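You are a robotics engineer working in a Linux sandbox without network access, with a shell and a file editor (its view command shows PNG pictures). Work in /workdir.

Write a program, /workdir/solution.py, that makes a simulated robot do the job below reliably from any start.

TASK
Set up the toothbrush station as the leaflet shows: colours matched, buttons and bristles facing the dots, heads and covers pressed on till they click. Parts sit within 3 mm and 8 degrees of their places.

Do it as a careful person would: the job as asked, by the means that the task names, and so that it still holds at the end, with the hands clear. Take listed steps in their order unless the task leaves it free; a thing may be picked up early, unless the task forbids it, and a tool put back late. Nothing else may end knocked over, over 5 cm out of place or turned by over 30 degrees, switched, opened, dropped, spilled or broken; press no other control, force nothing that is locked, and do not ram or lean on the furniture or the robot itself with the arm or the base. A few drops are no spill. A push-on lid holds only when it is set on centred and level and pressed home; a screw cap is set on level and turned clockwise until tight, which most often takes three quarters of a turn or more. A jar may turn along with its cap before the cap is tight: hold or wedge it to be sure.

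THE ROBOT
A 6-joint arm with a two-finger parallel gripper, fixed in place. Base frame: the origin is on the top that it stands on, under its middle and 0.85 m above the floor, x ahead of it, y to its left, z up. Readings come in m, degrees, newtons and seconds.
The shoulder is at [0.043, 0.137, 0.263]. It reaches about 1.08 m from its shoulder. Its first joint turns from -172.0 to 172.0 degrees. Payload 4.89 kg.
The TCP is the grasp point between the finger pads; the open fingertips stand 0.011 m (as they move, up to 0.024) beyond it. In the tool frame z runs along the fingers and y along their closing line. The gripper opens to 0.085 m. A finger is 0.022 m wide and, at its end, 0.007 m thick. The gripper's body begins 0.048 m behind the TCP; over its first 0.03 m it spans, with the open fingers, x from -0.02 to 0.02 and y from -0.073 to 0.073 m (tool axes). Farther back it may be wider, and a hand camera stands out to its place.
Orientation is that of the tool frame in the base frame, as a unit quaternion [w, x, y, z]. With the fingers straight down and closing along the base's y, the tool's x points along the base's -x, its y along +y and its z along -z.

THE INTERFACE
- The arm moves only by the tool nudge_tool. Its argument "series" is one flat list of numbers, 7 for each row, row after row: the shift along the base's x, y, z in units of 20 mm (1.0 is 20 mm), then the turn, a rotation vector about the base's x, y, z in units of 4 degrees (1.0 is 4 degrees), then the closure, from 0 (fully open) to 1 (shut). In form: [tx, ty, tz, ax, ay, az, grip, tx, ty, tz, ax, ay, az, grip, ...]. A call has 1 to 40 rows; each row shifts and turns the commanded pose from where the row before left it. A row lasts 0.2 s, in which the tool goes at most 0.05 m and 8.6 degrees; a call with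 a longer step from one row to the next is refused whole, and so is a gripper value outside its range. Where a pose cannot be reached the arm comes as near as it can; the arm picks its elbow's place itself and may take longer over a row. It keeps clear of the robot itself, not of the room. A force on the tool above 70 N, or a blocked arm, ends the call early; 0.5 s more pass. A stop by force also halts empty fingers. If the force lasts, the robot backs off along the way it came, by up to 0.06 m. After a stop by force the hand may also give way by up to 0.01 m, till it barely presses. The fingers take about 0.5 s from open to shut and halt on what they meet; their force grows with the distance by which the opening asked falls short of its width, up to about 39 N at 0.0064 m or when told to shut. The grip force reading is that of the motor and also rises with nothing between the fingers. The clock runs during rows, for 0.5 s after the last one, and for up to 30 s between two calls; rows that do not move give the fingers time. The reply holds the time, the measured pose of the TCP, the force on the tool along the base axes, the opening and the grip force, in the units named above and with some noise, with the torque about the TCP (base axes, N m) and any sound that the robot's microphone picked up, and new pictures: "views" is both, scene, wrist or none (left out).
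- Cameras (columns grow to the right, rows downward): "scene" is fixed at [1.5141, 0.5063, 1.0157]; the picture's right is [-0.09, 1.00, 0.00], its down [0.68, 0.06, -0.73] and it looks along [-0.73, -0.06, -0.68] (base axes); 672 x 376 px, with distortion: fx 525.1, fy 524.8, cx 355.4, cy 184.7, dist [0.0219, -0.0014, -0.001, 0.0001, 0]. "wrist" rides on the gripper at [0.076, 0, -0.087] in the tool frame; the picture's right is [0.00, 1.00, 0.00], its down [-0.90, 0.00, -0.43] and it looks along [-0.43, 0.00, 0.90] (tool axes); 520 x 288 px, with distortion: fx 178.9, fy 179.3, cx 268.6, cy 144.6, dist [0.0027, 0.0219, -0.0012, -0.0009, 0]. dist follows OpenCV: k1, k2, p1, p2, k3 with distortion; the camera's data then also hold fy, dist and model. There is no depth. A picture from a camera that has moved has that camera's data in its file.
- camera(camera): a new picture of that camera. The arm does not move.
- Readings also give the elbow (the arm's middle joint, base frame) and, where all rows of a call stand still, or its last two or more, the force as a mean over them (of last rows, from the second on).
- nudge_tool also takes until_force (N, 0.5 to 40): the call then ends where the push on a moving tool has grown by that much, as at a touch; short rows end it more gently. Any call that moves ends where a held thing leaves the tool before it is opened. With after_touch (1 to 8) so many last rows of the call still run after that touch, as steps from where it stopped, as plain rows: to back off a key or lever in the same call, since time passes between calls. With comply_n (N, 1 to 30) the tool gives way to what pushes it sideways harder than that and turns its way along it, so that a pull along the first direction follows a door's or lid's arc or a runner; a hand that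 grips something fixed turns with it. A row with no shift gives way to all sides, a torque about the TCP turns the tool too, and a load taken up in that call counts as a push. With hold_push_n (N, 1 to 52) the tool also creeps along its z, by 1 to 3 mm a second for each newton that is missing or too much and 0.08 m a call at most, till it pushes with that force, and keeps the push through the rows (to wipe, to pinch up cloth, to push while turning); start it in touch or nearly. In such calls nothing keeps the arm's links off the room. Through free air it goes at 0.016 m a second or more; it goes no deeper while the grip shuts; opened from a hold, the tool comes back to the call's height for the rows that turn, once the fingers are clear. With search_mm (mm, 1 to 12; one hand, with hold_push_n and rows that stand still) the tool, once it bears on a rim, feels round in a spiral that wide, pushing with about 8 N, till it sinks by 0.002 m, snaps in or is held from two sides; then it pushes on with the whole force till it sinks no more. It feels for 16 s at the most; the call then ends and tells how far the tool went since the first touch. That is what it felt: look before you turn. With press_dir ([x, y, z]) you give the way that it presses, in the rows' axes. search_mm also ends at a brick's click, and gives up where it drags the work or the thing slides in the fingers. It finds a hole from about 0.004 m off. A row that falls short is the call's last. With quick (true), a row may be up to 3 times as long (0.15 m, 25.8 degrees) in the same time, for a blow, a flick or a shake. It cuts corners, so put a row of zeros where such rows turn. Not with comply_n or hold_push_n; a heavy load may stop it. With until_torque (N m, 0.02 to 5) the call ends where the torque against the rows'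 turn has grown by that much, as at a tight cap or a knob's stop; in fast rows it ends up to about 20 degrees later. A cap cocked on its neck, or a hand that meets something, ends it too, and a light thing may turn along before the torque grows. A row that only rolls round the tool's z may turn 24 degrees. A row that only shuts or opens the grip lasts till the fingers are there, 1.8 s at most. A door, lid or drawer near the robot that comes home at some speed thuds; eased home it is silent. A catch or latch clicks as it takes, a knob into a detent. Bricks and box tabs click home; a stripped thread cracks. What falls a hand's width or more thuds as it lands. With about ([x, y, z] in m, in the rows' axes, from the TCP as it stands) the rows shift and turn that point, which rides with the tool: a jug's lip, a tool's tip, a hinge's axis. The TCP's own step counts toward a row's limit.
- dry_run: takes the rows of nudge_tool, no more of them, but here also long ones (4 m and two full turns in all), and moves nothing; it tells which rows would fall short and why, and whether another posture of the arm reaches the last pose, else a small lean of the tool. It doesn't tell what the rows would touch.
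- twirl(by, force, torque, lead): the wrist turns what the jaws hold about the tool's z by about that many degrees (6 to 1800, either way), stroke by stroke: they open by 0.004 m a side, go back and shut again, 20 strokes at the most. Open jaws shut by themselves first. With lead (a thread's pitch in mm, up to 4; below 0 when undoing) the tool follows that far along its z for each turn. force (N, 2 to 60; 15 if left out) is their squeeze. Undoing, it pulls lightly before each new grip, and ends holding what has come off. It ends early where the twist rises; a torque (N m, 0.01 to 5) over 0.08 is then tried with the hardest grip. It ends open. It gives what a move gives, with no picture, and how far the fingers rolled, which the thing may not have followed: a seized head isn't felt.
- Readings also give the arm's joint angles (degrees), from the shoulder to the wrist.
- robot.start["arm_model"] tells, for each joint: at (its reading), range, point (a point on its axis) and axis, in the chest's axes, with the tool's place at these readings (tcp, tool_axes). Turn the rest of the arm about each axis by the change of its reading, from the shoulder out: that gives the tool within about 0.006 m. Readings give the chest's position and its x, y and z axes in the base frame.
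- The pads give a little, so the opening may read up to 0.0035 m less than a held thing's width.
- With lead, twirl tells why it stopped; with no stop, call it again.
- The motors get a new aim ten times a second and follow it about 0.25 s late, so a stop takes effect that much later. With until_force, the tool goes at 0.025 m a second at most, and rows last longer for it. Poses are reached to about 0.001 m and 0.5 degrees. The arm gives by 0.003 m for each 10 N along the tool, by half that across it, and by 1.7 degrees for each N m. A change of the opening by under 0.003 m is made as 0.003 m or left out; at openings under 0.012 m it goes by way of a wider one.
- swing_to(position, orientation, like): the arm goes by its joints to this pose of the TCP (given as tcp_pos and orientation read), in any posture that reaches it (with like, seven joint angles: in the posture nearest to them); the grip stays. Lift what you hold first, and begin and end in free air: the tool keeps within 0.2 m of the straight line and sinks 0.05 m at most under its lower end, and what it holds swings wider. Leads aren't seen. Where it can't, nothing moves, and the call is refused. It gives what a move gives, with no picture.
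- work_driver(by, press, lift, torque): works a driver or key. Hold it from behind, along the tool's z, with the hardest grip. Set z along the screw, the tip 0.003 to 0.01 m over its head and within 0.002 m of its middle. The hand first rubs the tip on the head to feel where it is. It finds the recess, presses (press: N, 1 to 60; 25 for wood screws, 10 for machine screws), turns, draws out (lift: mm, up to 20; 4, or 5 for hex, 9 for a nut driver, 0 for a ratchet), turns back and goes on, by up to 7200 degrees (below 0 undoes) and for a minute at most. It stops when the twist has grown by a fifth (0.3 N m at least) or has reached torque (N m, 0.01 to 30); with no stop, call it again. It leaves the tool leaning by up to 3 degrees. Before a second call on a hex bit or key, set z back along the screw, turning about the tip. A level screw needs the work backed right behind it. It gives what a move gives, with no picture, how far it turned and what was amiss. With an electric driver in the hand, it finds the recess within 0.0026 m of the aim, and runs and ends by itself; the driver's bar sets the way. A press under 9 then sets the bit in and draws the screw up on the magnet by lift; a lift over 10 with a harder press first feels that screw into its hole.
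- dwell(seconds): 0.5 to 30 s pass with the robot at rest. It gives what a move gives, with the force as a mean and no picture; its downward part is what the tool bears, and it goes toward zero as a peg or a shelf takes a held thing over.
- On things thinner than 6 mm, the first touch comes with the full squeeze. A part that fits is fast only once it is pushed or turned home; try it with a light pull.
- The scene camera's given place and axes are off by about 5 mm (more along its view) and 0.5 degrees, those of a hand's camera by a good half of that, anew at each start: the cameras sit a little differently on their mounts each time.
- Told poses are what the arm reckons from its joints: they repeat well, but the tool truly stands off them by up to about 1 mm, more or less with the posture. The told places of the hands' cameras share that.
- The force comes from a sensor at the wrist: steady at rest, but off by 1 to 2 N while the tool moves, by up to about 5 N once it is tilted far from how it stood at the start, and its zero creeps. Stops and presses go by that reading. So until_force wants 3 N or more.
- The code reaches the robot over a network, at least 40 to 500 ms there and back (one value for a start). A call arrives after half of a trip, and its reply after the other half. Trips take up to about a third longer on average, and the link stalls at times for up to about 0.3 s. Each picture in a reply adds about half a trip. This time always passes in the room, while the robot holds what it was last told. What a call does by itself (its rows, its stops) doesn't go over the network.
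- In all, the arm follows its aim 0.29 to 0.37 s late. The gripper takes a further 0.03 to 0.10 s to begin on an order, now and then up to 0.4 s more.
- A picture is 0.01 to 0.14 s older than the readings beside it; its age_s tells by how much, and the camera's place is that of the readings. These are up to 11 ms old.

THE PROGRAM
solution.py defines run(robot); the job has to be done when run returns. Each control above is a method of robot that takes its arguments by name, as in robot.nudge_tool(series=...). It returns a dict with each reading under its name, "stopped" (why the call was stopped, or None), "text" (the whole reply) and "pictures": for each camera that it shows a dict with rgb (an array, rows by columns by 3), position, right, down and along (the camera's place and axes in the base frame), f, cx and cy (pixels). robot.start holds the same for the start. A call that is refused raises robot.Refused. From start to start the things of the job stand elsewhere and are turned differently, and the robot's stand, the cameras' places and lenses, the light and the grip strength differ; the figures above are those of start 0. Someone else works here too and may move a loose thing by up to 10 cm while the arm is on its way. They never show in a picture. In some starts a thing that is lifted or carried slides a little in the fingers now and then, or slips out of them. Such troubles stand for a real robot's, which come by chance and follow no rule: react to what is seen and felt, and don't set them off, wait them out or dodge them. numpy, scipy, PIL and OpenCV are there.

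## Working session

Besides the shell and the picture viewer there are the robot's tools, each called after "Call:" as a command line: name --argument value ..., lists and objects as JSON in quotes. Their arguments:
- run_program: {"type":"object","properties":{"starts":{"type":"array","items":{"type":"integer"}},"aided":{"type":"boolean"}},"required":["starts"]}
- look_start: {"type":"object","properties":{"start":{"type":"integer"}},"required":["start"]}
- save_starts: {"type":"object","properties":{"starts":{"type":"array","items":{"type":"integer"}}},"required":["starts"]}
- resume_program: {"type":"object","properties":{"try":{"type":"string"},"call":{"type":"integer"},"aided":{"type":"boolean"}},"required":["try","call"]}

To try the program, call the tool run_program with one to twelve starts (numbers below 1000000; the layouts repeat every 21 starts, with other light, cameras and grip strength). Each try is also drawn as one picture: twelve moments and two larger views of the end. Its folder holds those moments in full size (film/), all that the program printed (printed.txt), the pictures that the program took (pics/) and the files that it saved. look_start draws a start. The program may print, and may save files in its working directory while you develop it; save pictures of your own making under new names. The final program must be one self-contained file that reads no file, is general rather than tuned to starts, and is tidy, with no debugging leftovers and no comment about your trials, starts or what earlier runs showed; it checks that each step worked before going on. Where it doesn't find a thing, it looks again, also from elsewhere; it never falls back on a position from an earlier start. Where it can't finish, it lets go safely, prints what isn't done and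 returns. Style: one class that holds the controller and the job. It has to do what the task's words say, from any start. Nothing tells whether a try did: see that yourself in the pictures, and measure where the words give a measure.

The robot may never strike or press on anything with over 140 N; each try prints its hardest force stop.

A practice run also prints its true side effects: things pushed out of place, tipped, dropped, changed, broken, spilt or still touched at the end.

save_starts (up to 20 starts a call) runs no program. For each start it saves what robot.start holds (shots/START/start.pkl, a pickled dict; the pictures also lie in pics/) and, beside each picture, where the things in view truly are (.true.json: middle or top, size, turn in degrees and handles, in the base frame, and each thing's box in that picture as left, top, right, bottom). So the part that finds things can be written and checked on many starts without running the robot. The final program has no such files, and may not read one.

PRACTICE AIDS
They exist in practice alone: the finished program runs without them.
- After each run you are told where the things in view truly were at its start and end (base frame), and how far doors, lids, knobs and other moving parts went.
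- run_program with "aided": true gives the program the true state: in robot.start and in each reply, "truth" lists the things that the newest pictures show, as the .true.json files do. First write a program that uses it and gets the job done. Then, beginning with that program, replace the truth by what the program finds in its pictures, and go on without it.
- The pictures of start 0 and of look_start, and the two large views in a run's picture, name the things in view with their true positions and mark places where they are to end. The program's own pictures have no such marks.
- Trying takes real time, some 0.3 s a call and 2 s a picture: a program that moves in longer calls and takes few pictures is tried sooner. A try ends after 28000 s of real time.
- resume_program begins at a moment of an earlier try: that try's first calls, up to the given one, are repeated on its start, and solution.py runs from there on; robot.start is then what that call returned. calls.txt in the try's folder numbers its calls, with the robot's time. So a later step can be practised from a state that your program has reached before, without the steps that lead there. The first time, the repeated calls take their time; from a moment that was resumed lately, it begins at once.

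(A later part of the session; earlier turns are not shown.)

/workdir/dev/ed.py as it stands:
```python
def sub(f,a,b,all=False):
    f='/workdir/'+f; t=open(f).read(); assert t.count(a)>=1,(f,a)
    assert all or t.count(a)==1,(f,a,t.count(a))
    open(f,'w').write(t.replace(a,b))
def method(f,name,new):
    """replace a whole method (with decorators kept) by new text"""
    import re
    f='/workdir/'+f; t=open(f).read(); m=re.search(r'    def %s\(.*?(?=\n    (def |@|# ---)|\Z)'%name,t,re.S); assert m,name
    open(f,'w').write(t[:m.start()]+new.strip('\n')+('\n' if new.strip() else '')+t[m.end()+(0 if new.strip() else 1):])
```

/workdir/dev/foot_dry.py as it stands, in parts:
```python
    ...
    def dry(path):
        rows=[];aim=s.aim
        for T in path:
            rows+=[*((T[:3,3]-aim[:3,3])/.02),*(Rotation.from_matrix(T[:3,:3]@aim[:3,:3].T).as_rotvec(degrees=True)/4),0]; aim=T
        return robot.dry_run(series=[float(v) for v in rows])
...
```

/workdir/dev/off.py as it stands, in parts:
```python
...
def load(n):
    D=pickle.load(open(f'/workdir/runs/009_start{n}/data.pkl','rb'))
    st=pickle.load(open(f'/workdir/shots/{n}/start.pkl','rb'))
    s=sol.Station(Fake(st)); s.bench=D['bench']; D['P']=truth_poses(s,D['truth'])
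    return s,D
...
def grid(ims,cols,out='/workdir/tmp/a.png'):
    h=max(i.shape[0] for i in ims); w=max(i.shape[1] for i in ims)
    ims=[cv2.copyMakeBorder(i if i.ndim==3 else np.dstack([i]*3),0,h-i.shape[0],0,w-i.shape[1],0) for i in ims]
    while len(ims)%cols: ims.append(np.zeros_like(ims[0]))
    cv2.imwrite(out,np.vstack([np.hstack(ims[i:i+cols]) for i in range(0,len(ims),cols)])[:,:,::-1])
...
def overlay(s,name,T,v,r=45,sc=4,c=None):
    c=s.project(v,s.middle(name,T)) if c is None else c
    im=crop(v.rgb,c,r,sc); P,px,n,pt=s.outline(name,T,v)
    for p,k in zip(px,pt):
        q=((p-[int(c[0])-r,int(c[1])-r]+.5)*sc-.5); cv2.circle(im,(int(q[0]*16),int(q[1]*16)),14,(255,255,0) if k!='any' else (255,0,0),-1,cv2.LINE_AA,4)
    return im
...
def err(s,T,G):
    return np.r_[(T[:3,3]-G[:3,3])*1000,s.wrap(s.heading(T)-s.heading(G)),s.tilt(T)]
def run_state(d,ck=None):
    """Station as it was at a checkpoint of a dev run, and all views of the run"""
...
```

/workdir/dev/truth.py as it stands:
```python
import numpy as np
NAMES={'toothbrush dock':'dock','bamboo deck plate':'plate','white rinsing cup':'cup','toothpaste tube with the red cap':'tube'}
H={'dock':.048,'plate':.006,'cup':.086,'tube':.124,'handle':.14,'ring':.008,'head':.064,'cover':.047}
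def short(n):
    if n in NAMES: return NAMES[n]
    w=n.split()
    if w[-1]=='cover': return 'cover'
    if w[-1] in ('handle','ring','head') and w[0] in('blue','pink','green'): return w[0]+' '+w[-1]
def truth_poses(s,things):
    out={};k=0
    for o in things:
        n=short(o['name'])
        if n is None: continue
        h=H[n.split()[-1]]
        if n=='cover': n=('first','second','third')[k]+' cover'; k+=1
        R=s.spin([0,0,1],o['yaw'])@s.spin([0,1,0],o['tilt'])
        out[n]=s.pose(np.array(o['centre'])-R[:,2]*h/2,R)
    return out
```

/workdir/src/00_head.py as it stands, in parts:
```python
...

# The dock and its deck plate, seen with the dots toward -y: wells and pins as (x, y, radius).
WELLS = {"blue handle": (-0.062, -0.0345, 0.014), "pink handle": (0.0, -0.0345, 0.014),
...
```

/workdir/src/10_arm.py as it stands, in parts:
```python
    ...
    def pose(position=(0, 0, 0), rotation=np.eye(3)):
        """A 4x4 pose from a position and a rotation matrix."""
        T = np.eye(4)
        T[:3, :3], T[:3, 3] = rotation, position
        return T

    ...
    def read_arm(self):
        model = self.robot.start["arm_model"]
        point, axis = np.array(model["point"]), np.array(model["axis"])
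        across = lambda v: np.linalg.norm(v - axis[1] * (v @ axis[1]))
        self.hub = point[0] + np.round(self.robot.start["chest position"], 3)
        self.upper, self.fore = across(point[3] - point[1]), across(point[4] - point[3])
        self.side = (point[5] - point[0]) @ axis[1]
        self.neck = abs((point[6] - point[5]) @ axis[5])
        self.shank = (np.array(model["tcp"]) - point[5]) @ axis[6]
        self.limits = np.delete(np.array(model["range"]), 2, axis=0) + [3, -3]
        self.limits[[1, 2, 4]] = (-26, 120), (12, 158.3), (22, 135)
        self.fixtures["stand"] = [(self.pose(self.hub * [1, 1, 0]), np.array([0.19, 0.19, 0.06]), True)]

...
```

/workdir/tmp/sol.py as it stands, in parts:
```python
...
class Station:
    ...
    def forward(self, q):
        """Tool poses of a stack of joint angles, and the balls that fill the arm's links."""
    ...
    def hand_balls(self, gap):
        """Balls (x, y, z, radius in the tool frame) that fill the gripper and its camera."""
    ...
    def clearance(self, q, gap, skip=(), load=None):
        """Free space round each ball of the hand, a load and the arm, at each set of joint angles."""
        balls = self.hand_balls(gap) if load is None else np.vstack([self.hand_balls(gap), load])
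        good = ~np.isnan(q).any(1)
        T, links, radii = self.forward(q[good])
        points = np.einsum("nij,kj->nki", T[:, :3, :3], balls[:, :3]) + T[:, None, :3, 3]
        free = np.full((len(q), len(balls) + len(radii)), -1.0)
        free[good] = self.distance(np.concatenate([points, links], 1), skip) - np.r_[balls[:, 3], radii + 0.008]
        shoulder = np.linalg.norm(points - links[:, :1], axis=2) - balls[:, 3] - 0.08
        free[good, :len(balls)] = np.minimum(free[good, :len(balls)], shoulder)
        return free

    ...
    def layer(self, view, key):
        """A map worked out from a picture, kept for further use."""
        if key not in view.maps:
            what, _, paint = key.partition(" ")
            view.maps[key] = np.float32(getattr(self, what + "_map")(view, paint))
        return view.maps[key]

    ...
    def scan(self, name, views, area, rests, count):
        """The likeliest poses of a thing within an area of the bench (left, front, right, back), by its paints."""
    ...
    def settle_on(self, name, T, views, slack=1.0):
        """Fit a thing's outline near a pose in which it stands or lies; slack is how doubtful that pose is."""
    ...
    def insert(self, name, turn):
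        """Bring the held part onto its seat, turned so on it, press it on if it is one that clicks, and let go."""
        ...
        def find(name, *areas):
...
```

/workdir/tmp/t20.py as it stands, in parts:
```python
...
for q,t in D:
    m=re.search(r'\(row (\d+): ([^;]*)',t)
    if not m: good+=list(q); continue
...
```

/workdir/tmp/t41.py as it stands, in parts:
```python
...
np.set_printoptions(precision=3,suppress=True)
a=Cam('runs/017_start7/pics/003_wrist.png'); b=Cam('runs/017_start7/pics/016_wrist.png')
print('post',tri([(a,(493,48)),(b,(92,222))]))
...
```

```bash
cd /workdir
cat > tmp/t43.py <<'E'
import sys,re; sys.path.insert(0,'dev')
from off import *
from collections import Counter
s,V=run_state('runs/017_start7'); D=pickle.load(open('runs/018_start7/dry.pkl','rb'))
print(Counter(re.sub(r'[\d.]+','N',t)[:110] for _,t in D).most_common(8))
def feats(Q):
    T,B,r=s.forward(Q); hb=s.hand_balls(.085); P=np.einsum("nij,kj->nki",T[:,:3,:3],hb[:,:3])+T[:,None,:3,3]
    A=np.concatenate([P,B],1); R=np.r_[hb[:,3],r]
    post=np.hypot(A[...,0]+.087,A[...,1]+.165)-R-.03
    d=np.abs(A-[.018,-.045,0])-[.138,.17,.1]; box=np.linalg.norm(np.maximum(d,0),axis=-1)+np.minimum(d.max(-1),0)-R
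    base=np.where(A[...,2]<.35,np.hypot(A[...,0]-.06,A[...,1])-R-.06,1)[:,:len(hb)]
    sh=np.linalg.norm(P-B[:,:1],axis=2)-hb[:,3]-.08
    return np.c_[post.min(1),box[:,:len(hb)].min(1),base.min(1),sh.min(1)],post.argmin(1)-len(hb)
ok=[];n=0
for Q,t in D:
    m=re.search(r'row (\d+)',t) if 'every row' not in t else None
    F,k=feats(Q)
    if m:
        i=int(m.group(1))-1; ok.append(F[:i]); n+=1
        if n<70: print(i,Q[i].round(),(F[i]*1000).round(),k[i],t[t.find('row'):][:90].replace('\n',' '))
    else: ok.append(F)
ok=np.vstack(ok); print(n,np.percentile(ok,[0,.1,.5,1],axis=0)*1000)
E
python tmp/t43.py
```

```text
[('every row is in reach', 555), ("would fall short: row N, N, N (row N: the arm would meet the robot's body; short by N m and N degrees; no clea", 7), ("would fall short: row N, N, N, N, N, N, N, N, N, N, N, N, N (row N: the arm would meet the robot's body; short", 5), ("would fall short: row N, N, N, N, N, N, N, N (row N: the arm would meet the robot's body; short by N m and N d", 4), ("would fall short: row N, N, N, N, N, N, N, N, N, N, N (row N: the arm would meet the robot's body; short by N ", 3), ("would fall short: row N, N, N, N, N (row N: the arm would meet the robot's body; short by N m and N degrees; n", 3), ("would fall short: row N, N, N, N, N, N, N, N, N, N, N, N, N, N, N, N, N (row N: the arm would meet the robot's", 3), ("would fall short: row N, N, N, N (row N: the arm would meet the robot's body; short by N m and N degrees; no c", 3)]
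23 [-108.   14.  145.  114.   75. -142.] [  2.  -3. 122. 107.] 21 row 24, 25, 26, 27, 28, 29, 30, 31, 32, 33, 34, 35, 36 (row 24: the arm would meet the rob
24 [-113.   19.  133.  105.   76.   -2.] [ -5.  31. 193. 139.] 15 row 25, 26, 27, 28, 29, 30, 31, 32, 33 (row 25: the arm would meet the robot's body; short
25 [-111.   -2.  127.  102.   83. -143.] [  0. 130. 226. 188.] 17 row 26, 27, 28, 29, 30, 31, 32, 33, 34, 35, 36 (row 26: the arm would meet the robot's bod
18 [-113.   -0.  128.   94.   68. -120.] [ -6. 124. 217. 141.] 17 row 19, 20, 21, 22, 23, 24, 25, 26, 27, 28, 29, 30, 31 (row 19: the arm would meet the rob
26 [-109.    9.  139.  129.   73. -127.] [  7.  73. 224. 190.] 17 row 27, 28, 29, 30, 31, 32, 33, 34 (row 27: the arm would meet the robot's body; short by 
29 [-72.  51. 138. 227.  76. 140.] [155. 148. 258. 217.] 21 row 30, 31, 32, 33, 34, 35, 36, 37, 38, 39, 40 (row 30: the arm would meet the robot's bod
26 [-108.   -0.  137.  100.   52.   21.] [ 12. 102. 222. 138.] 18 row 27, 28, 29, 30, 31 (row 27: the arm would meet the robot's body; short by 0.003 m and 
18 [-108.  -16.  130.  101.   64.  -96.] [ -0. 199. 243. 160.] 21 row 19, 20, 21, 22, 23, 24, 25, 26, 27, 28, 29, 30, 31, 32, 33, 34, 35 (row 19: the arm wo
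33 [-110.   25.  131.  130.   79. -154.] [ -9. 103. 258. 252.] 10 row 34, 35, 36, 37 (row 34: the arm would meet the robot's body; short by 0.005 m and 1.0 
15 [-110.  -11.  126.   84.   73.  -13.] [  6. 156. 221. 148.] 18 row 16, 17, 18, 19, 20, 21, 22, 23, 24, 25, 26, 27, 28, 29, 30, 31, 32 (row 16: the arm wo
21 [-110.  -16.  143.  119.   83. -116.] [-16.  82. 171. 117.] 21 row 22, 23, 24, 25, 26, 27, 28, 29, 30, 31, 32, 33, 34, 35, 36 (row 22: the arm would meet
24 [-111.    3.  132.  113.   81.    6.] [  3. 104. 225. 160.] 17 row 25, 26, 27, 28, 29, 30, 31, 32, 33, 34, 35, 36 (row 25: the arm would meet the robot's
26 [-108.    2.  138.  137.   78.   56.] [ 11. 129. 261. 218.] 18 row 27, 28, 29, 30, 31, 32, 33, 34, 35, 36, 37 (row 27: the arm would meet the robot's bod
19 [-112.    1.  129.   95.   65. -121.] [ -1. 125. 226. 146.] 17 row 20, 21, 22, 23, 24, 25, 26, 27, 28, 29, 30, 31, 32 (row 20: the arm would meet the rob
33 [-116.    5.  116.   85.   64. -145.] [-16. 196. 276. 214.] 16 row 34, 35, 36 (row 34: the arm would meet the robot's body; short by 0.004 m and 1.0 degr
36 [-108.  -11.  141.  131.   90.   27.] [ -7. 115. 214. 143.] 21 row 37 (row 37: the arm would meet the robot's body; short by 0.003 m and 1.0 degrees; no 
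19 [-118.    9.  127.   98.   77. -131.] [-23.  82. 210. 161.] 16 row 20, 21, 22, 23, 24, 25, 26, 27, 28, 29, 30, 31, 32, 33 (row 20: the arm would meet the
17 [-112.    6.  133.  111.   62.    1.] [ -3. 118. 244. 164.] 17 row 18, 19, 20, 21, 22, 23, 24, 25, 26, 27, 28, 29, 30, 31, 32, 33, 34 (row 18: the arm wo
16 [-107.  -11.  134.   92.   70. -115.] [  6. 127. 176.  89.] 21 row 17, 18, 19, 20, 21, 22, 23, 24 (row 17: the arm would meet the robot's body; short by 
32 [-107.   11.  145.  156.   90.  107.] [  5.  87. 247. 207.] 21 row 33, 34, 35, 36, 37, 38, 39, 40 (row 33: the arm would meet the robot's body; short by 
32 [-116.   38.  118.  106.   58. -151.] [-19. 133. 290. 282.] 10 row 33, 34, 35, 36 (row 33: the arm would meet the robot's body; short by 0.005 m and 1.0 
34 [-89.  18. 135. 114. 109. -22.] [ 57.  -5. 162. 158.] 10 row 35, 36, 37 (row 35: the arm would meet the robot's body; short by 0.005 m and 1.0 degr
33 [-109.   21.  143.  152.   82. -143.] [  5.  70. 226. 218.] 10 row 34, 35, 36, 37 (row 34: the arm would meet the robot's body; short by 0.005 m and 1.0 
19 [-111.   12.  140.  133.   81. -122.] [  2.  60. 212. 195.] 17 row 20, 21, 22, 23, 24, 25, 26, 27, 28, 29, 30, 31, 32, 33, 34, 35 (row 20: the arm would 
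35 [-106.   23.  149.  172.   90.  100.] [ -2.  57. 220. 197.] 21 row 36, 37 (row 36: the arm would meet the robot's body; short by 0.003 m and 2.0 degrees;
34 [-106.   -7.  138.  131.   90.  -41.] [  9. 146. 208. 183.] 21 row 35, 36, 37 (row 35: the arm would meet the robot's body; short by 0.004 m and 1.0 degr
28 [-107.    2.  145.  156.   80.  107.] [  0. 126. 259. 205.] 21 row 29, 30, 31, 32, 33, 34, 35, 36, 37, 38, 39, 40 (row 29: the arm would meet the robot's
27 [-108.   -3.  132.  158.   45.  103.] [ 12. 327. 402. 306.] 18 row 28, 29, 30, 31, 32, 33, 34, 35, 36, 37, 38, 39, 40 (row 28: the arm would meet the rob
21 [-110.   21.  120.  100.   74. -135.] [  2. 110. 264. 227.] 10 row 22, 23, 24, 25, 26, 27, 28, 29, 30, 31, 32, 33, 34, 35 (row 22: the arm would meet the
37 [-77.   9. 146. 128. 103. 154.] [ 95.  -3. 154. 141.] 10 row 38, 39, 40 (row 38: the arm would meet the robot's body; short by 0.005 m and 3.0 degr
27 [-109.   23.  127.  100.   79.   -1.] [ -2.  37. 198. 164.] 10 row 28, 29, 30, 31, 32, 33, 34, 35 (row 28: the arm would meet the robot's body; short by 
30 [-116.    8.  127.  114.   54.   46.] [-17. 184. 310. 238.] 16 row 31, 32, 33, 34, 35, 36, 37 (row 31: the arm would meet the robot's body; short by 0.00
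29 [-110.   24.  141.  130.   69. -143.] [ -5.  16. 183. 187.] 10 row 30, 31, 32, 33, 34 (row 30: the arm would meet the robot's body; short by 0.004 m and 
35 [-83.  19. 134. 110.  99. 165.] [ 72.  -1. 168. 172.] 10 row 36, 37, 38, 39, 40 (row 36: the arm would meet the robot's body; short by 0.003 m and 
37 [-106.  -15.  121.  115.   78.  128.] [ 20. 303. 351. 282.] 18 row 38, 39, 40 (row 38: the arm would meet the robot's body; short by 0.003 m and 2.0 degr
30 [-112.   41.  141.  188.   36.  -79.] [ -0. 161. 278. 244.] 21 row 31, 32, 33, 34, 35, 36 (row 31: the arm would meet the robot's body; short by 0.004 m 
37 [-71.  39. 156. 209. 133.  68.] [103.   1. 158. 136.] 21 row 38 (row 38: the arm would meet the robot's body; short by 0.003 m and 1.0 degrees; no 
21 [-108.    9.  143.  130.   51. -105.] [  9. 108. 254. 172.] 21 row 22, 23, 24, 25, 26, 27, 28 (row 22: the arm would meet the robot's body; short by 0.00
33 [-112.   13.  137.  124.   80. -156.] [ -2.  59. 213. 191.] 16 row 34, 35 (row 34: the arm would meet the robot's body; short by 0.004 m and 1.0 degrees;
24 [-108.   15.  142.  146.   85.    7.] [ 10.  77. 210. 162.] 17 row 25, 26, 27, 28, 29, 30, 31, 32, 33, 34, 35, 36, 37 (row 25: the arm would meet the rob
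27 [-109.   25.  129.  116.   85.   -2.] [ -6.  69. 225. 183.] 10 row 28, 29, 30, 31, 32, 33, 34, 35, 36, 37 (row 28: the arm would meet the robot's body; s
17 [-107.  -13.  127.   98.   67. -100.] [ 18. 199. 246. 170.] 18 row 18, 19, 20, 21, 22, 23, 24, 25, 26, 27, 28, 29, 30, 31, 32, 33, 34, 35 (row 18: the ar
24 [-113.   18.  131.  128.   60. -113.] [ -4. 140. 298. 243.] 15 row 25, 26, 27, 28, 29, 30, 31, 32, 33, 34, 35, 36 (row 25: the arm would meet the robot's
32 [-111.    5.  133.  119.   51.   54.] [  0. 161. 290. 213.] 17 row 33, 34, 35 (row 33: the arm would meet the robot's body; short by 0.004 m and 3.0 degr
34 [-107.    1.  143.  145.   90.  -37.] [  3. 118. 196. 170.] 21 row 35, 36, 37 (row 35: the arm would meet the robot's body; short by 0.005 m and 1.0 degr
45 [[-17.4226  -7.4485  84.9339  17.1255]
 [ -8.196    5.9126 102.2941  45.5915]
 [  3.1535  25.2281 124.7358  83.7899]
 [ 12.4596  41.3441 142.0987 104.374 ]]
```

```bash
cd /workdir && python - <<'E'
import sys; sys.path.insert(0,'dev')
from ed import *
sub('src/10_arm.py','''        self.fixtures["stand"] = [(self.pose(self.hub * [1, 1, 0]), np.array([0.19, 0.19, 0.06]), True)]''',
'''        self.fixtures["stand"] = [(self.pose(middle), np.array(half), is_round) for middle, half, is_round in STAND]''')
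sub('src/00_head.py','''# The dock and its deck plate''','''# The robot's own foot, platform and post: middle, half sizes, is round.
STAND = [((0, 0, 0), (0.19, 0.19, 0.06), True), ((0.018, -0.045, 0), (0.143, 0.175, 0.105), False),
         ((-0.087, -0.165, 0.5), (0.045, 0.045, 0.5), True)]

# The dock and its deck plate''')
E
cat runs/017_start14/dev.log | tail -60 | cut -c1-170; cat runs/017_start12/dev.log
```

```text
[60 168s] locate cup 2 share 0.58 n305 margin 0.14 err[-0.2 -0.1 -0. ] t0/0
[60 168s] take cup [0.1 0. ] (45, False)
[63 177s] examine cup 3 share 0.59 n458 err[-0.2 -0.2 -0. ] t1/0
[69 190s] load cup kept err[-0.2 -0.2  0.6] t1/1 | fit err[-0.1 -0.2  0.4] t0/1 share 0.45 n89
[69 190s]   gap 0.056 44.6
[71 200s] load cup kept err[ 0.2 -0.3 -0.2] t0/1 | fit err[ 0.9 -0.2  0.2] t1/1 share 0.42 n90
[71 200s] examine plate 1 share 0.90 n93 err[ 1.4 -0.3 -0.2] y1 t0/0
[74 207s] touch cup 18.8
[77 211s] touch cup 19.3
[80 216s] touch cup 0.1
[88 231s] locate cup 2 share 0.95 n244 margin 0.41 err[ 0.7 -0.5 -0.8] t0/0
[88 231s] off seat cup 0.9mm 0.2deg
[88 231s] == ck install tube
[93 246s] locate tube 2 share 0.77 n317 margin 0.16 err[ 0.3 -0.6 -0. ] y-1 t0/0
[93 246s] take tube [0.1 0. ] (45, False)
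[96 259s] examine tube 3 share 0.75 n476 err[ 0.3 -0.6 -0. ] y-0 t0/0
[107 279s] load tube kept err[ 0.3 -0.2  0.5] y-0 t0/0 | fit err[ 0.4 -0.1  0.4] y-1 t1/0 share 0.43 n107
[107 279s]   gap 0.0224 14.3
[109 290s] load tube kept err[ 0.3 -0.2 -0.3] y-1 t0/1 | fit err[ 0.3 -0.4 -0.2] y1 t2/1 share 0.41 n110
[109 290s] examine plate 1 share 0.70 n76 err[-0.2 -2.7 -0.2] y-1 t0/0
[112 298s] touch tube 0.5
[120 318s] locate tube 2 share 0.78 n304 margin 0.19 err[ 1.1 -1.  -1.1] y-1 t1/0
[120 318s] off seat tube 2.8mm 2.4deg
[120 318s] == ck stand_up third cover
[126 347s] locate third cover 2 share 0.93 n134 margin 0.02 err[ 0.2  0.3 -0.2] t92/90
[131 370s] locate third cover 4 share 0.94 n266 margin 0.05 err[ 0.3 -0.  -0.2] t91/90
[131 370s] take third cover [ 0. -0.] (90, False)
[132 374s] SETBACK no clear way to the third cover []
[140 396s] locate third cover 2 share 0.98 n130 margin 0.11 err[ 0.6 -0.1 -1. ] t91/90
[140 396s] take third cover [ 0. -0.] (90, False)
[143 406s] examine third cover 3 share 0.98 n200 err[ 0.7 -0.1 -1.1] t90/90
[150 420s] load third cover kept err[ 1.1  0.2 -1.2] t90/91 | fit err[ 1.7 -0.4 -1. ] t90/91 share 0.86 n51
[150 420s]   gap 0.0224 44.8
[150 420s] SETBACK no clear way for the third cover []
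[152 424s] load third cover kept err[ 1.2  0.3 -0.8] t90/91 | fit err[ 1.5 -0.1 -0.6] t90/91 share 0.86 n51
[164 459s] locate third cover 2 share 0.95 n134 margin 0.18 err[-0.1  0.1 -0.9] t91/90
[164 459s] take third cover [ 0. -0.] (90, False)
[165 462s] SETBACK no clear way to the third cover []
[173 488s] locate third cover 2 share 0.98 n130 margin 0.18 err[-0.1 -0.2 -0.9] t91/90
[173 488s] take third cover [ 0. -0.] (90, False)
[176 498s] examine third cover 3 share 0.97 n203 err[-0.1 -0.4 -0.9] t91/90
[183 512s] load third cover kept err[ 0.6  0.5 -1. ] t90/90 | fit err[ 1.2 -0.3 -1. ] t90/90 share 0.84 n61
[183 512s]   gap 0.0232 44.5
[183 512s] SETBACK no clear way for the third cover []
[185 515s] load third cover kept err[ 0.6  0.4 -0.3] t90/90 | fit err[ 0.9 -0.2 -0.1] t90/90 share 0.89 n61
[196 548s] locate third cover 2 share 0.94 n138 margin 0.16 err[ 0.7 -0.2 -0.7] t91/90
[196 548s] take third cover [ 0. -0.] (90, False)
[197 552s] SETBACK no clear way to the third cover []
[205 577s] locate third cover 2 share 1.00 n130 margin 0.17 err[ 0.6 -0.7 -0.9] t91/90
[205 577s] take third cover [ 0. -0.] (90, False)
[208 587s] examine third cover 3 share 0.99 n202 err[ 0.7 -0.7 -1.1] t91/90
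[215 602s] load third cover kept err[ 1.   0.2 -0.9] t91/90 | fit err[ 1.3 -0.2 -0.9] t90/90 share 0.87 n70
[215 602s]   gap 0.0239 44.7
[215 602s] SETBACK no clear way for the third cover []
[217 605s] load third cover kept err[ 1.1  0.1 -1. ] t91/90 | fit err[ 1.  -0.1 -1. ] t91/90 share 0.90 n70
[229 640s] locate third cover 2 share 0.95 n136 margin 0.13 err[ 0.   0.5 -0.7] t91/90
[229 640s] take third cover [ 0. -0.] (90, False)
[230 643s] SETBACK no clear way to the third cover []
[231 652s] == ck end
[233 652s] VERDICT ppla 1.0/0 | ccup 0.3 | ttub 0.3/-2 | bhan 305.6/109!! | phan 235.9/109!! | ghan 368.9/109!! | brin 272.2!! | prin 371.9!! | grin 290.6!! | bhea 394.1/
[11 22s] detect plate None
[19 40s] detect plate None
[20 48s] == ck end
[22 48s] VERDICT ppla 256.3/108!! | ccup 363.7!! | ttub 392.7/108!! | bhan 264.8/111!! | phan 187.6/111!! | ghan 318.7/111!! | brin 250.1!! | prin 336.6!! | grin 250.0!! | bhea 360.5/111!! | phea 274.2/111!! | ghea 210.0/111!! | fcov 247.8!! | scov 272.6!! | tcov 308.1!!
```

```bash
cd /workdir && cat > tmp/t44.py <<'E'
import sys; sys.path.insert(0,'dev')
from off import *
s,V=run_state('runs/017_start12')
grid([v.rgb for v in V],3)
print(s.white,s.poses.keys(),s.bench)
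E
python tmp/t44.py
```

```text
[0.9558 1.     0.9076] dict_keys(['dock']) [[ 0.9992 -0.0388  0.      0.6772]
 [ 0.0388  0.9992  0.0001  0.1409]
 [-0.     -0.0001  1.     -0.    ]
 [ 0.      0.      0.      1.    ]]
```

View /workdir/tmp/a.png

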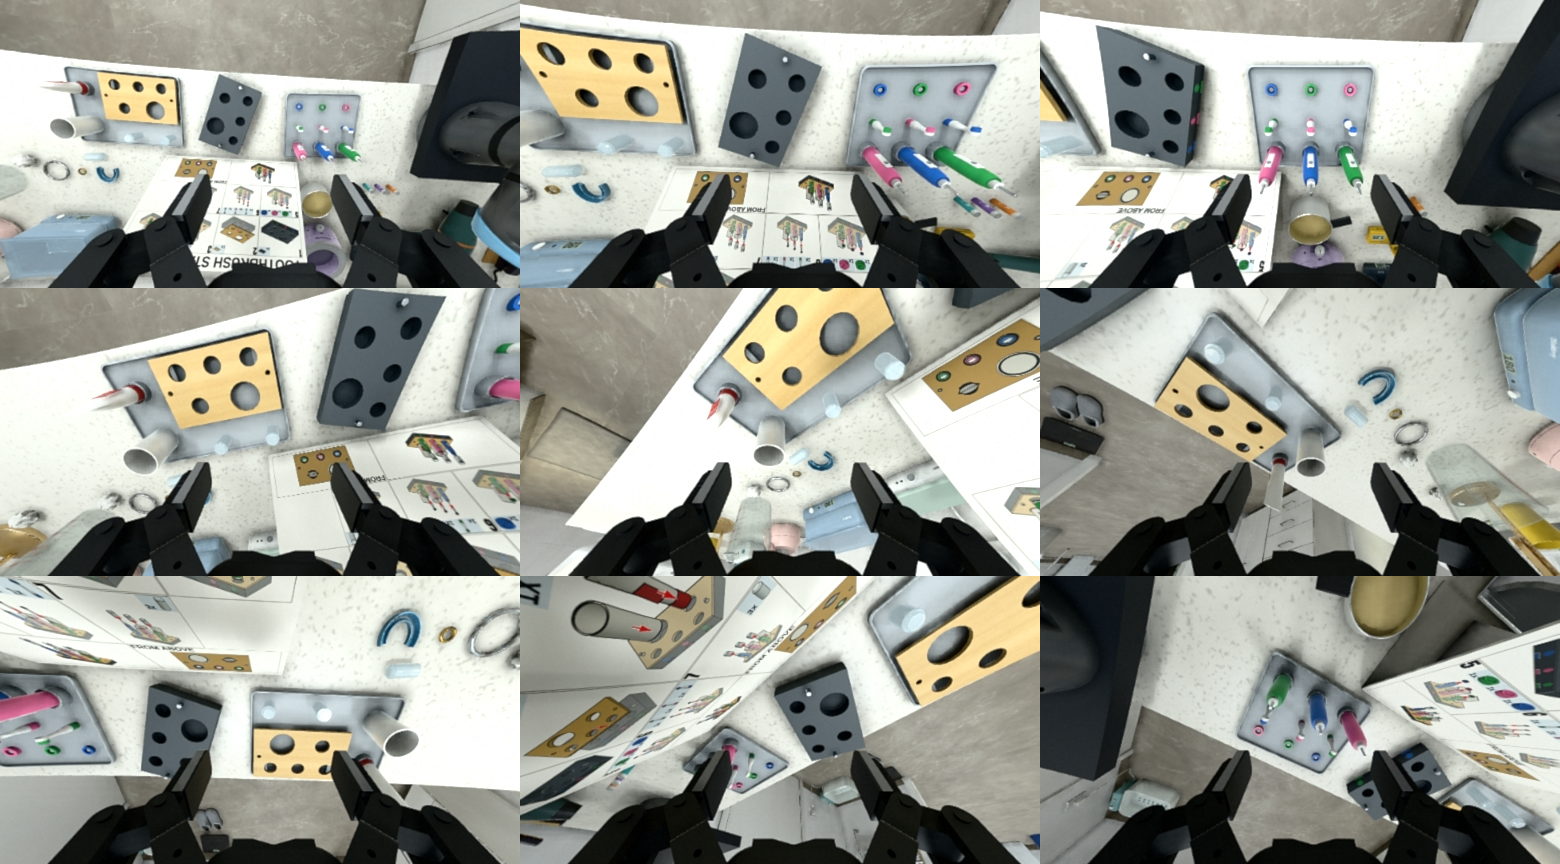

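```bash
cd /workdir && cat > tmp/t44.py <<'E'
import sys; sys.path.insert(0,'dev')
from off import *
s,V=run_state('runs/017_start12'); P=truth_poses(s,V[0].truth)
print(err(s,s.poses['dock'],P['dock']))
for vs in (V[:5],V):
    for sc,T in s.scan('plate',vs,sol.BENCH,(.004,),5):
        f=s.settle_on('plate',T,vs,1.8); print(round(sc,2),err(s,T,P['plate']),err(s,f.pose,P['plate']),f.share,f.count)
    f=s.settle_on('plate',P['plate'],vs,1.8); print('true',f.share)
grid([(s.layer(v,'match wood')*255).astype(np.uint8) for v in V[:3]]+[overlay(s,'plate',f.pose,v,90,2.88) for v in V[:2]+V[3:4]],3)
v=V[1]; l=s.layer(v,'light 0.6')+.012; print(v.rgb[70,100],np.log(l[70,100]/l[70,100,1]))
E
python tmp/t44.py
```

```text
[-1.1079  1.674  -0.1673 -0.1746  0.0132]
0.96 [  4.8362   3.1603 -14.9953   3.2264   0.0033] [  6.4012   2.8002 -14.9566   0.5429   0.0072] 0.4743202416918429 662
0.54 [-65.3052   5.4372 -14.9944   3.2264   0.0033] [-59.1426   4.498  -14.9704   0.1054   0.0019] 0.21238938053097345 678
0.48 [ 74.9776   0.8834 -14.9962  -2.7736   0.0033] [ 72.5223   0.7138 -14.9797  -1.5058   0.0004] 0.25157232704402516 636
0.44 [  7.8901  53.3168 -14.9981 177.2264   0.0033] [   6.4448   46.976   -14.996  -179.3145    0.0089] 0.21915584415584416 616
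0.38 [ 114.9474    2.4373  -14.9969 -176.7736    0.0033] [115.4993  -2.8922 -14.9907 178.7443   0.0014] 0.22022838499184338 613
true 0.7243975903614458
0.86 [  5.0305  -1.8359 -14.995    3.2264   0.0033] [  7.3652   1.2275 -14.9276   0.5218   0.0057] 0.3678707224334601 1052
0.49 [-65.1107   0.4418   0.0059   3.2264   0.0033] [-64.5898   2.1141  -0.0158   1.3186   0.0029] 0.32 1150
0.44 [64.9854  0.4958  0.004  -2.7736  0.0033] [61.0718  0.0733 -0.0148 -0.5172  0.0035] 0.3651987110633727 931
0.41 [  7.8901  53.3168 -14.9981 177.2264   0.0033] [ -0.2737  48.2269 -15.0133 179.325    0.0094] 0.1400560224089636 1071
0.35 [110.1457  -2.7523   0.0035 177.2264   0.0033] [106.12    -5.5976  -0.0036 178.7509   0.0056] 0.20752565564424175 877
true 0.7054924242424242
[255 235 166] [ 0.2217  0.     -0.6542]
```

View /workdir/tmp/a.png

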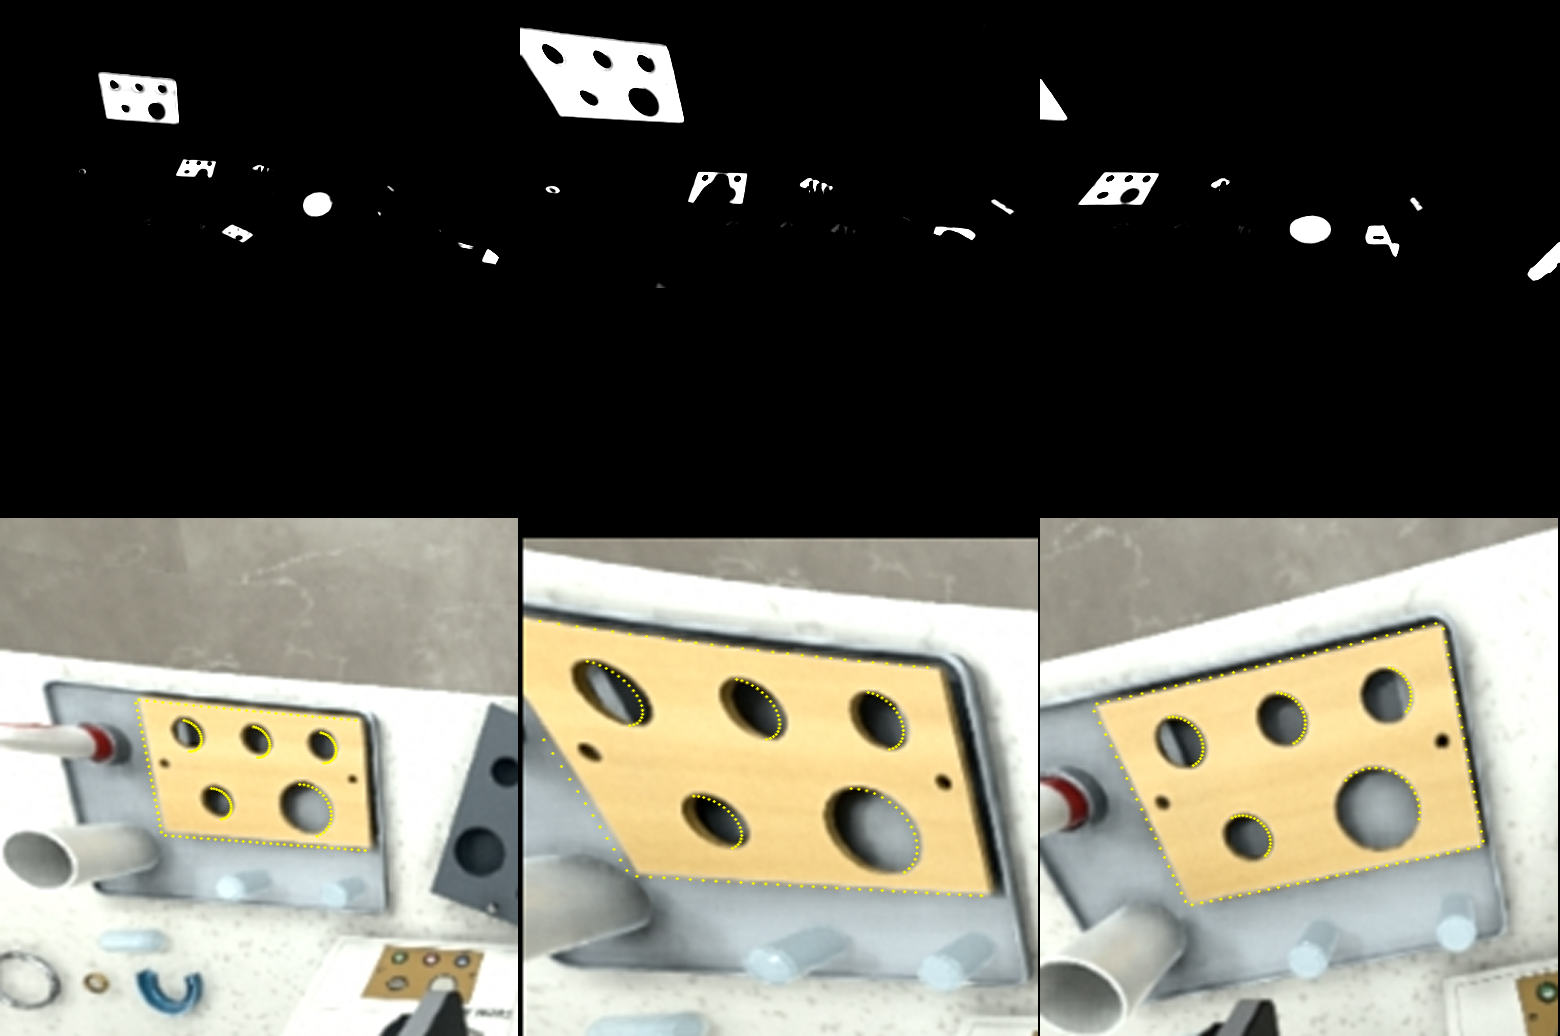

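```bash
cd /workdir && grep -H "MOVED\|SETBACK" runs/014_*/dev.log runs/017_*/dev.log | grep -v "out of reach\|no clear way" | cut -c1-200; grep -n "did not come\|left the\|slip\|thud" runs/017_start5/calls.log runs/017_start6/calls.log | cut -c1-300; sed -n 1,75p runs/017_start5/dev.log | cut -c1-160 | grep -v found
```

```text
runs/014_start0/dev.log:[130 399s] SETBACK the tube does not go into its place []
runs/014_start0/dev.log:[176 506s] SETBACK the tube is not in the hand []
runs/014_start0/dev.log:[204 563s] SETBACK the tube is not in the hand []
runs/014_start0/dev.log:[240 655s] SETBACK the tube is not in the hand []
runs/014_start0/dev.log:[268 715s] SETBACK the tube is not in the hand []
runs/014_start0/dev.log:[316 828s] SETBACK the arm was stopped on its way: stopped in row 4: the held thing left the tool; the commanded pose is now the measured one []
runs/014_start0/dev.log:[320 836s] !!! MOVED tube [632. 484.  67.] -> [ 927.  229. -838.] 50.0 95
runs/014_start1/dev.log:[311 773s] SETBACK the pink ring does not go into its place []
runs/014_start10/dev.log:[46 136s] !!! MOVED cover1 [922.  38.  19.] -> [922.  44.  19.] 82.0 90
runs/014_start10/dev.log:[359 952s] SETBACK the pink ring is not in the hand []
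runs/014_start10/dev.log:[377 1003s] SETBACK the pink ring is not in the hand []
runs/014_start10/dev.log:[395 1052s] SETBACK the pink ring is not in the hand []
runs/014_start10/dev.log:[413 1104s] SETBACK the pink ring is not in the hand []
runs/014_start10/dev.log:[431 1157s] SETBACK the pink ring is not in the hand []
runs/014_start10/dev.log:[449 1210s] SETBACK the pink ring is not in the hand []
runs/014_start2/dev.log:[38 108s] !!! MOVED cover1 [1017.   47.   19.] -> [1019.   53.   19.] 81.0 90
runs/014_start2/dev.log:[271 632s] SETBACK the second cover is no longer where it was []
runs/014_start2/dev.log:[287 670s] SETBACK the hand met something on its way to the second cover []
runs/014_start2/dev.log:[358 853s] SETBACK the arm was stopped on its way: stopped in row 37: the arm was blocked (upper arm on something outside); the commanded pose is now the measured one []
runs/014_start2/dev.log:[405 932s] SETBACK the arm was stopped on its way: stopped in row 3: the arm was blocked; the commanded pose is now the measured one []
runs/014_start2/dev.log:[423 976s] SETBACK the arm was stopped on its way: stopped in row 7: the arm was blocked (forearm on something outside); the commanded pose is now the measured one []
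runs/014_start2/dev.log:[437 1013s] SETBACK the arm was stopped on its way: stopped in row 16: the arm was blocked (upper arm on something outside); the commanded pose is now the measured one []
runs/014_start2/dev.log:[445 1031s] SETBACK the arm was stopped on its way: stopped in row 2: the arm was blocked (upper arm on something outside); the commanded pose is now the measured one []
runs/014_start2/dev.log:[460 1062s] SETBACK the arm was stopped on its way: stopped in row 11: the arm was blocked; the commanded pose is now the measured one []
runs/017_start0/dev.log:[338 908s] SETBACK the hand met something on its way to the pink head ['heard: snap']
runs/017_start10/dev.log:[46 136s] !!! MOVED cover1 [922.  38.  19.] -> [922.  44.  19.] 82.0 90
runs/017_start10/dev.log:[46 136s] !!! MOVED cover2 [975.  42.  19.] -> [976.  46.  19.] 69.0 89
runs/017_start2/dev.log:[38 111s] !!! MOVED cover1 [1017.   47.   19.] -> [1019.   53.   19.] 81.0 90
runs/017_start4/dev.log:[38 114s] !!! MOVED cover1 [ 707. -576.   19.] -> [ 701. -578.   19.] -166.0 90
runs/017_start5/dev.log:[36 101s] SETBACK the plate did not come up []
runs/017_start5/dev.log:[41 109s] !!! MOVED cover1 [ 744. -694.   19.] -> [ 739. -691.   19.] 146.0 90
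runs/017_start5/dev.log:[235 514s] SETBACK the third cover did not come up []
runs/017_start5/dev.log:[315 708s] SETBACK the blue handle slipped out []
runs/017_start6/dev.log:[180 422s] SETBACK the arm was stopped on its way: stopped in row 17: the held thing left the tool; the commanded pose is now the measured one []
runs/017_start5/calls.log:36:36 100.9 6  [0.6483, -0.6889, 0.0625] F [0.4, -0.1, -0.6]  g 0.0 25.3 stopped in row 5: the held thing left the tool; the commanded pose is  
runs/017_start5/calls.log:235:235 513.8 6  [0.727, -0.694, 0.0724] F [1.4, -0.6, 0.6]  g 0.0 33.0 stopped in row 6: the held thing left the tool; the commanded pose is  
runs/017_start6/calls.log:180:180 421.8 29  [0.8106, 0.0371, 0.1786] F [0.8, 0.6, -1.9]  g 0.0 26.0 stopped in row 17: the held thing left the tool; the commanded pose is 
[11 22s] camera 5 0.97 [ 1.8 -2.4  1.6  0.   0.2 -0.3]
[23 75s] camera 6 0.97 [ 1.7 -1.3  2.3  0.3  0.1 -0.4]
[23 75s] mount [ 1.7 -1.3  2.3  0.3  0.1 -0.4] bench [ 0.6 -0.4  0. ] -43.47570216751333
[23 75s] == ck install plate
[28 86s] locate plate 2 share 0.96 n343 margin 0.44 err[-0.2  0.3  0.3] y0 t0/0
[28 86s] take plate [0. 0.] ('cup', -90)
[31 91s] examine plate 3 share 0.94 n444 err[0.  0.3 0.2] y0 t0/0
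[36 101s] SETBACK the plate did not come up []
[41 109s] !!! MOVED cover1 [ 744. -694.   19.] -> [ 739. -691.   19.] 146.0 90
[51 137s] locate plate 2 share 1.00 n331 margin 0.52 err[-0.6  0.9  0.2] y0 t0/0
[51 137s] take plate [0. 0.] ('cup', -90)
[54 142s] examine plate 3 share 0.97 n432 err[-0.2  0.8  0.3] y0 t0/0
[61 155s] load plate kept err[-0.5  0.3 -0.4] y0 t0/0 | fit err[-0.2  0.7 -0.1] y0 t0/0 share 0.97 n73
[61 155s]   gap 0.042 44.7
[65 164s] locate dock 2 share 0.97 n398 margin 0.54 err[-0.6  0.3  0.2] y0 t0/0
[67 168s] load plate kept err[-0.1  0.6  3.8] y0 t0/5 | fit err[2.  1.4 3.5] y0 t6/5 share 0.65 n74
[70 173s] touch plate 15.0
[73 177s] touch plate 14.6
[76 180s] touch plate 14.2
[79 184s] touch plate 14.2
[82 187s] touch plate 13.8
[85 191s] touch plate 13.8
[88 195s] touch plate 11.3
[91 198s] touch plate 12.2
[94 202s] touch plate 12.8
[97 205s] touch plate 12.5
[100 209s] touch plate 12.0
[103 212s] touch plate 8.8
[106 216s] touch plate 11.9
[109 219s] touch plate 12.3
[117 232s] locate dock 2 share 0.96 n449 margin 0.50 err[-0.5  0.1  0.1] y0 t0/0
[119 247s] load plate kept err[ 1.6  0.9 -1.4] y0 t0/10 | fit err[-0.9 -0.6 -0.4] y-0 t9/10 share 0.85 n72
[122 253s] touch plate -0.4
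[130 266s] locate plate 2 share 0.99 n286 margin 0.57 err[-1.   0.3  0.2] y-0 t0/0
[130 266s] off seat plate 0.5mm 0.4deg
[130 266s] == ck install cup
[135 279s] locate cup 2 share 0.72 n247 margin 0.34 err[-0.6  0.8 -0. ] t0/0
[135 279s] take cup [0.1 0. ] (45, False)
[138 288s] examine cup 3 share 0.71 n397 err[-0.6  0.7 -0. ] t0/0
[145 301s] load cup kept err[-0.5  2.2  0.7] t0/0 | fit err[-0.6  2.1  0.4] t1/0 share 0.48 n88
[145 301s]   gap 0.0557 44.5
[147 311s] load cup kept err[-1.9  1.1  0.6] t0/0 | fit err[-1.3  0.9  0.7] t2/0 share 0.62 n87
[147 311s] examine plate 1 share 0.99 n120 err[-0.9  0.5  0.2] y-0 t0/0
[150 318s] touch cup -0.1
[158 334s] locate cup 2 share 0.89 n202 margin 0.37 err[-0.4 -0.3 -0.6] t0/0
[158 334s] off seat cup 1.8mm 0.2deg
[158 334s] == ck install tube
[163 347s] locate tube 2 share 0.75 n317 margin 0.16 err[-1.3  0.4 -0. ] y-0 t1/0
[163 347s] take tube [0.1 0. ] (35, False)
[166 354s] examine tube 3 share 0.75 n426 err[-1.   0.4 -0. ] y0 t0/0
[178 372s] load tube kept err[-0.2  1.   0.2] y0 t0/0 | fit err[-0.2  0.9  0.1] y-2 t1/0 share 0.45 n82
[178 372s]   gap 0.02 17.2
[180 378s] load tube kept err[-0.4  0.2  0.2] y-1 t0/2 | fit err[-0.3  0.1  0.3] y-1 t0/2 share 0.44 n84
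[180 378s] examine plate 1 share 0.74 n92 err[-1.2  0.5  0.2] y-0 t0/0
[182 383s] touch tube -0.2
[190 397s] locate tube 2 share 0.83 n303 margin 0.17 err[-0.1 -0.1 -0.5] y-1 t1/0
[190 397s] off seat tube 1.2mm 0.6deg
```

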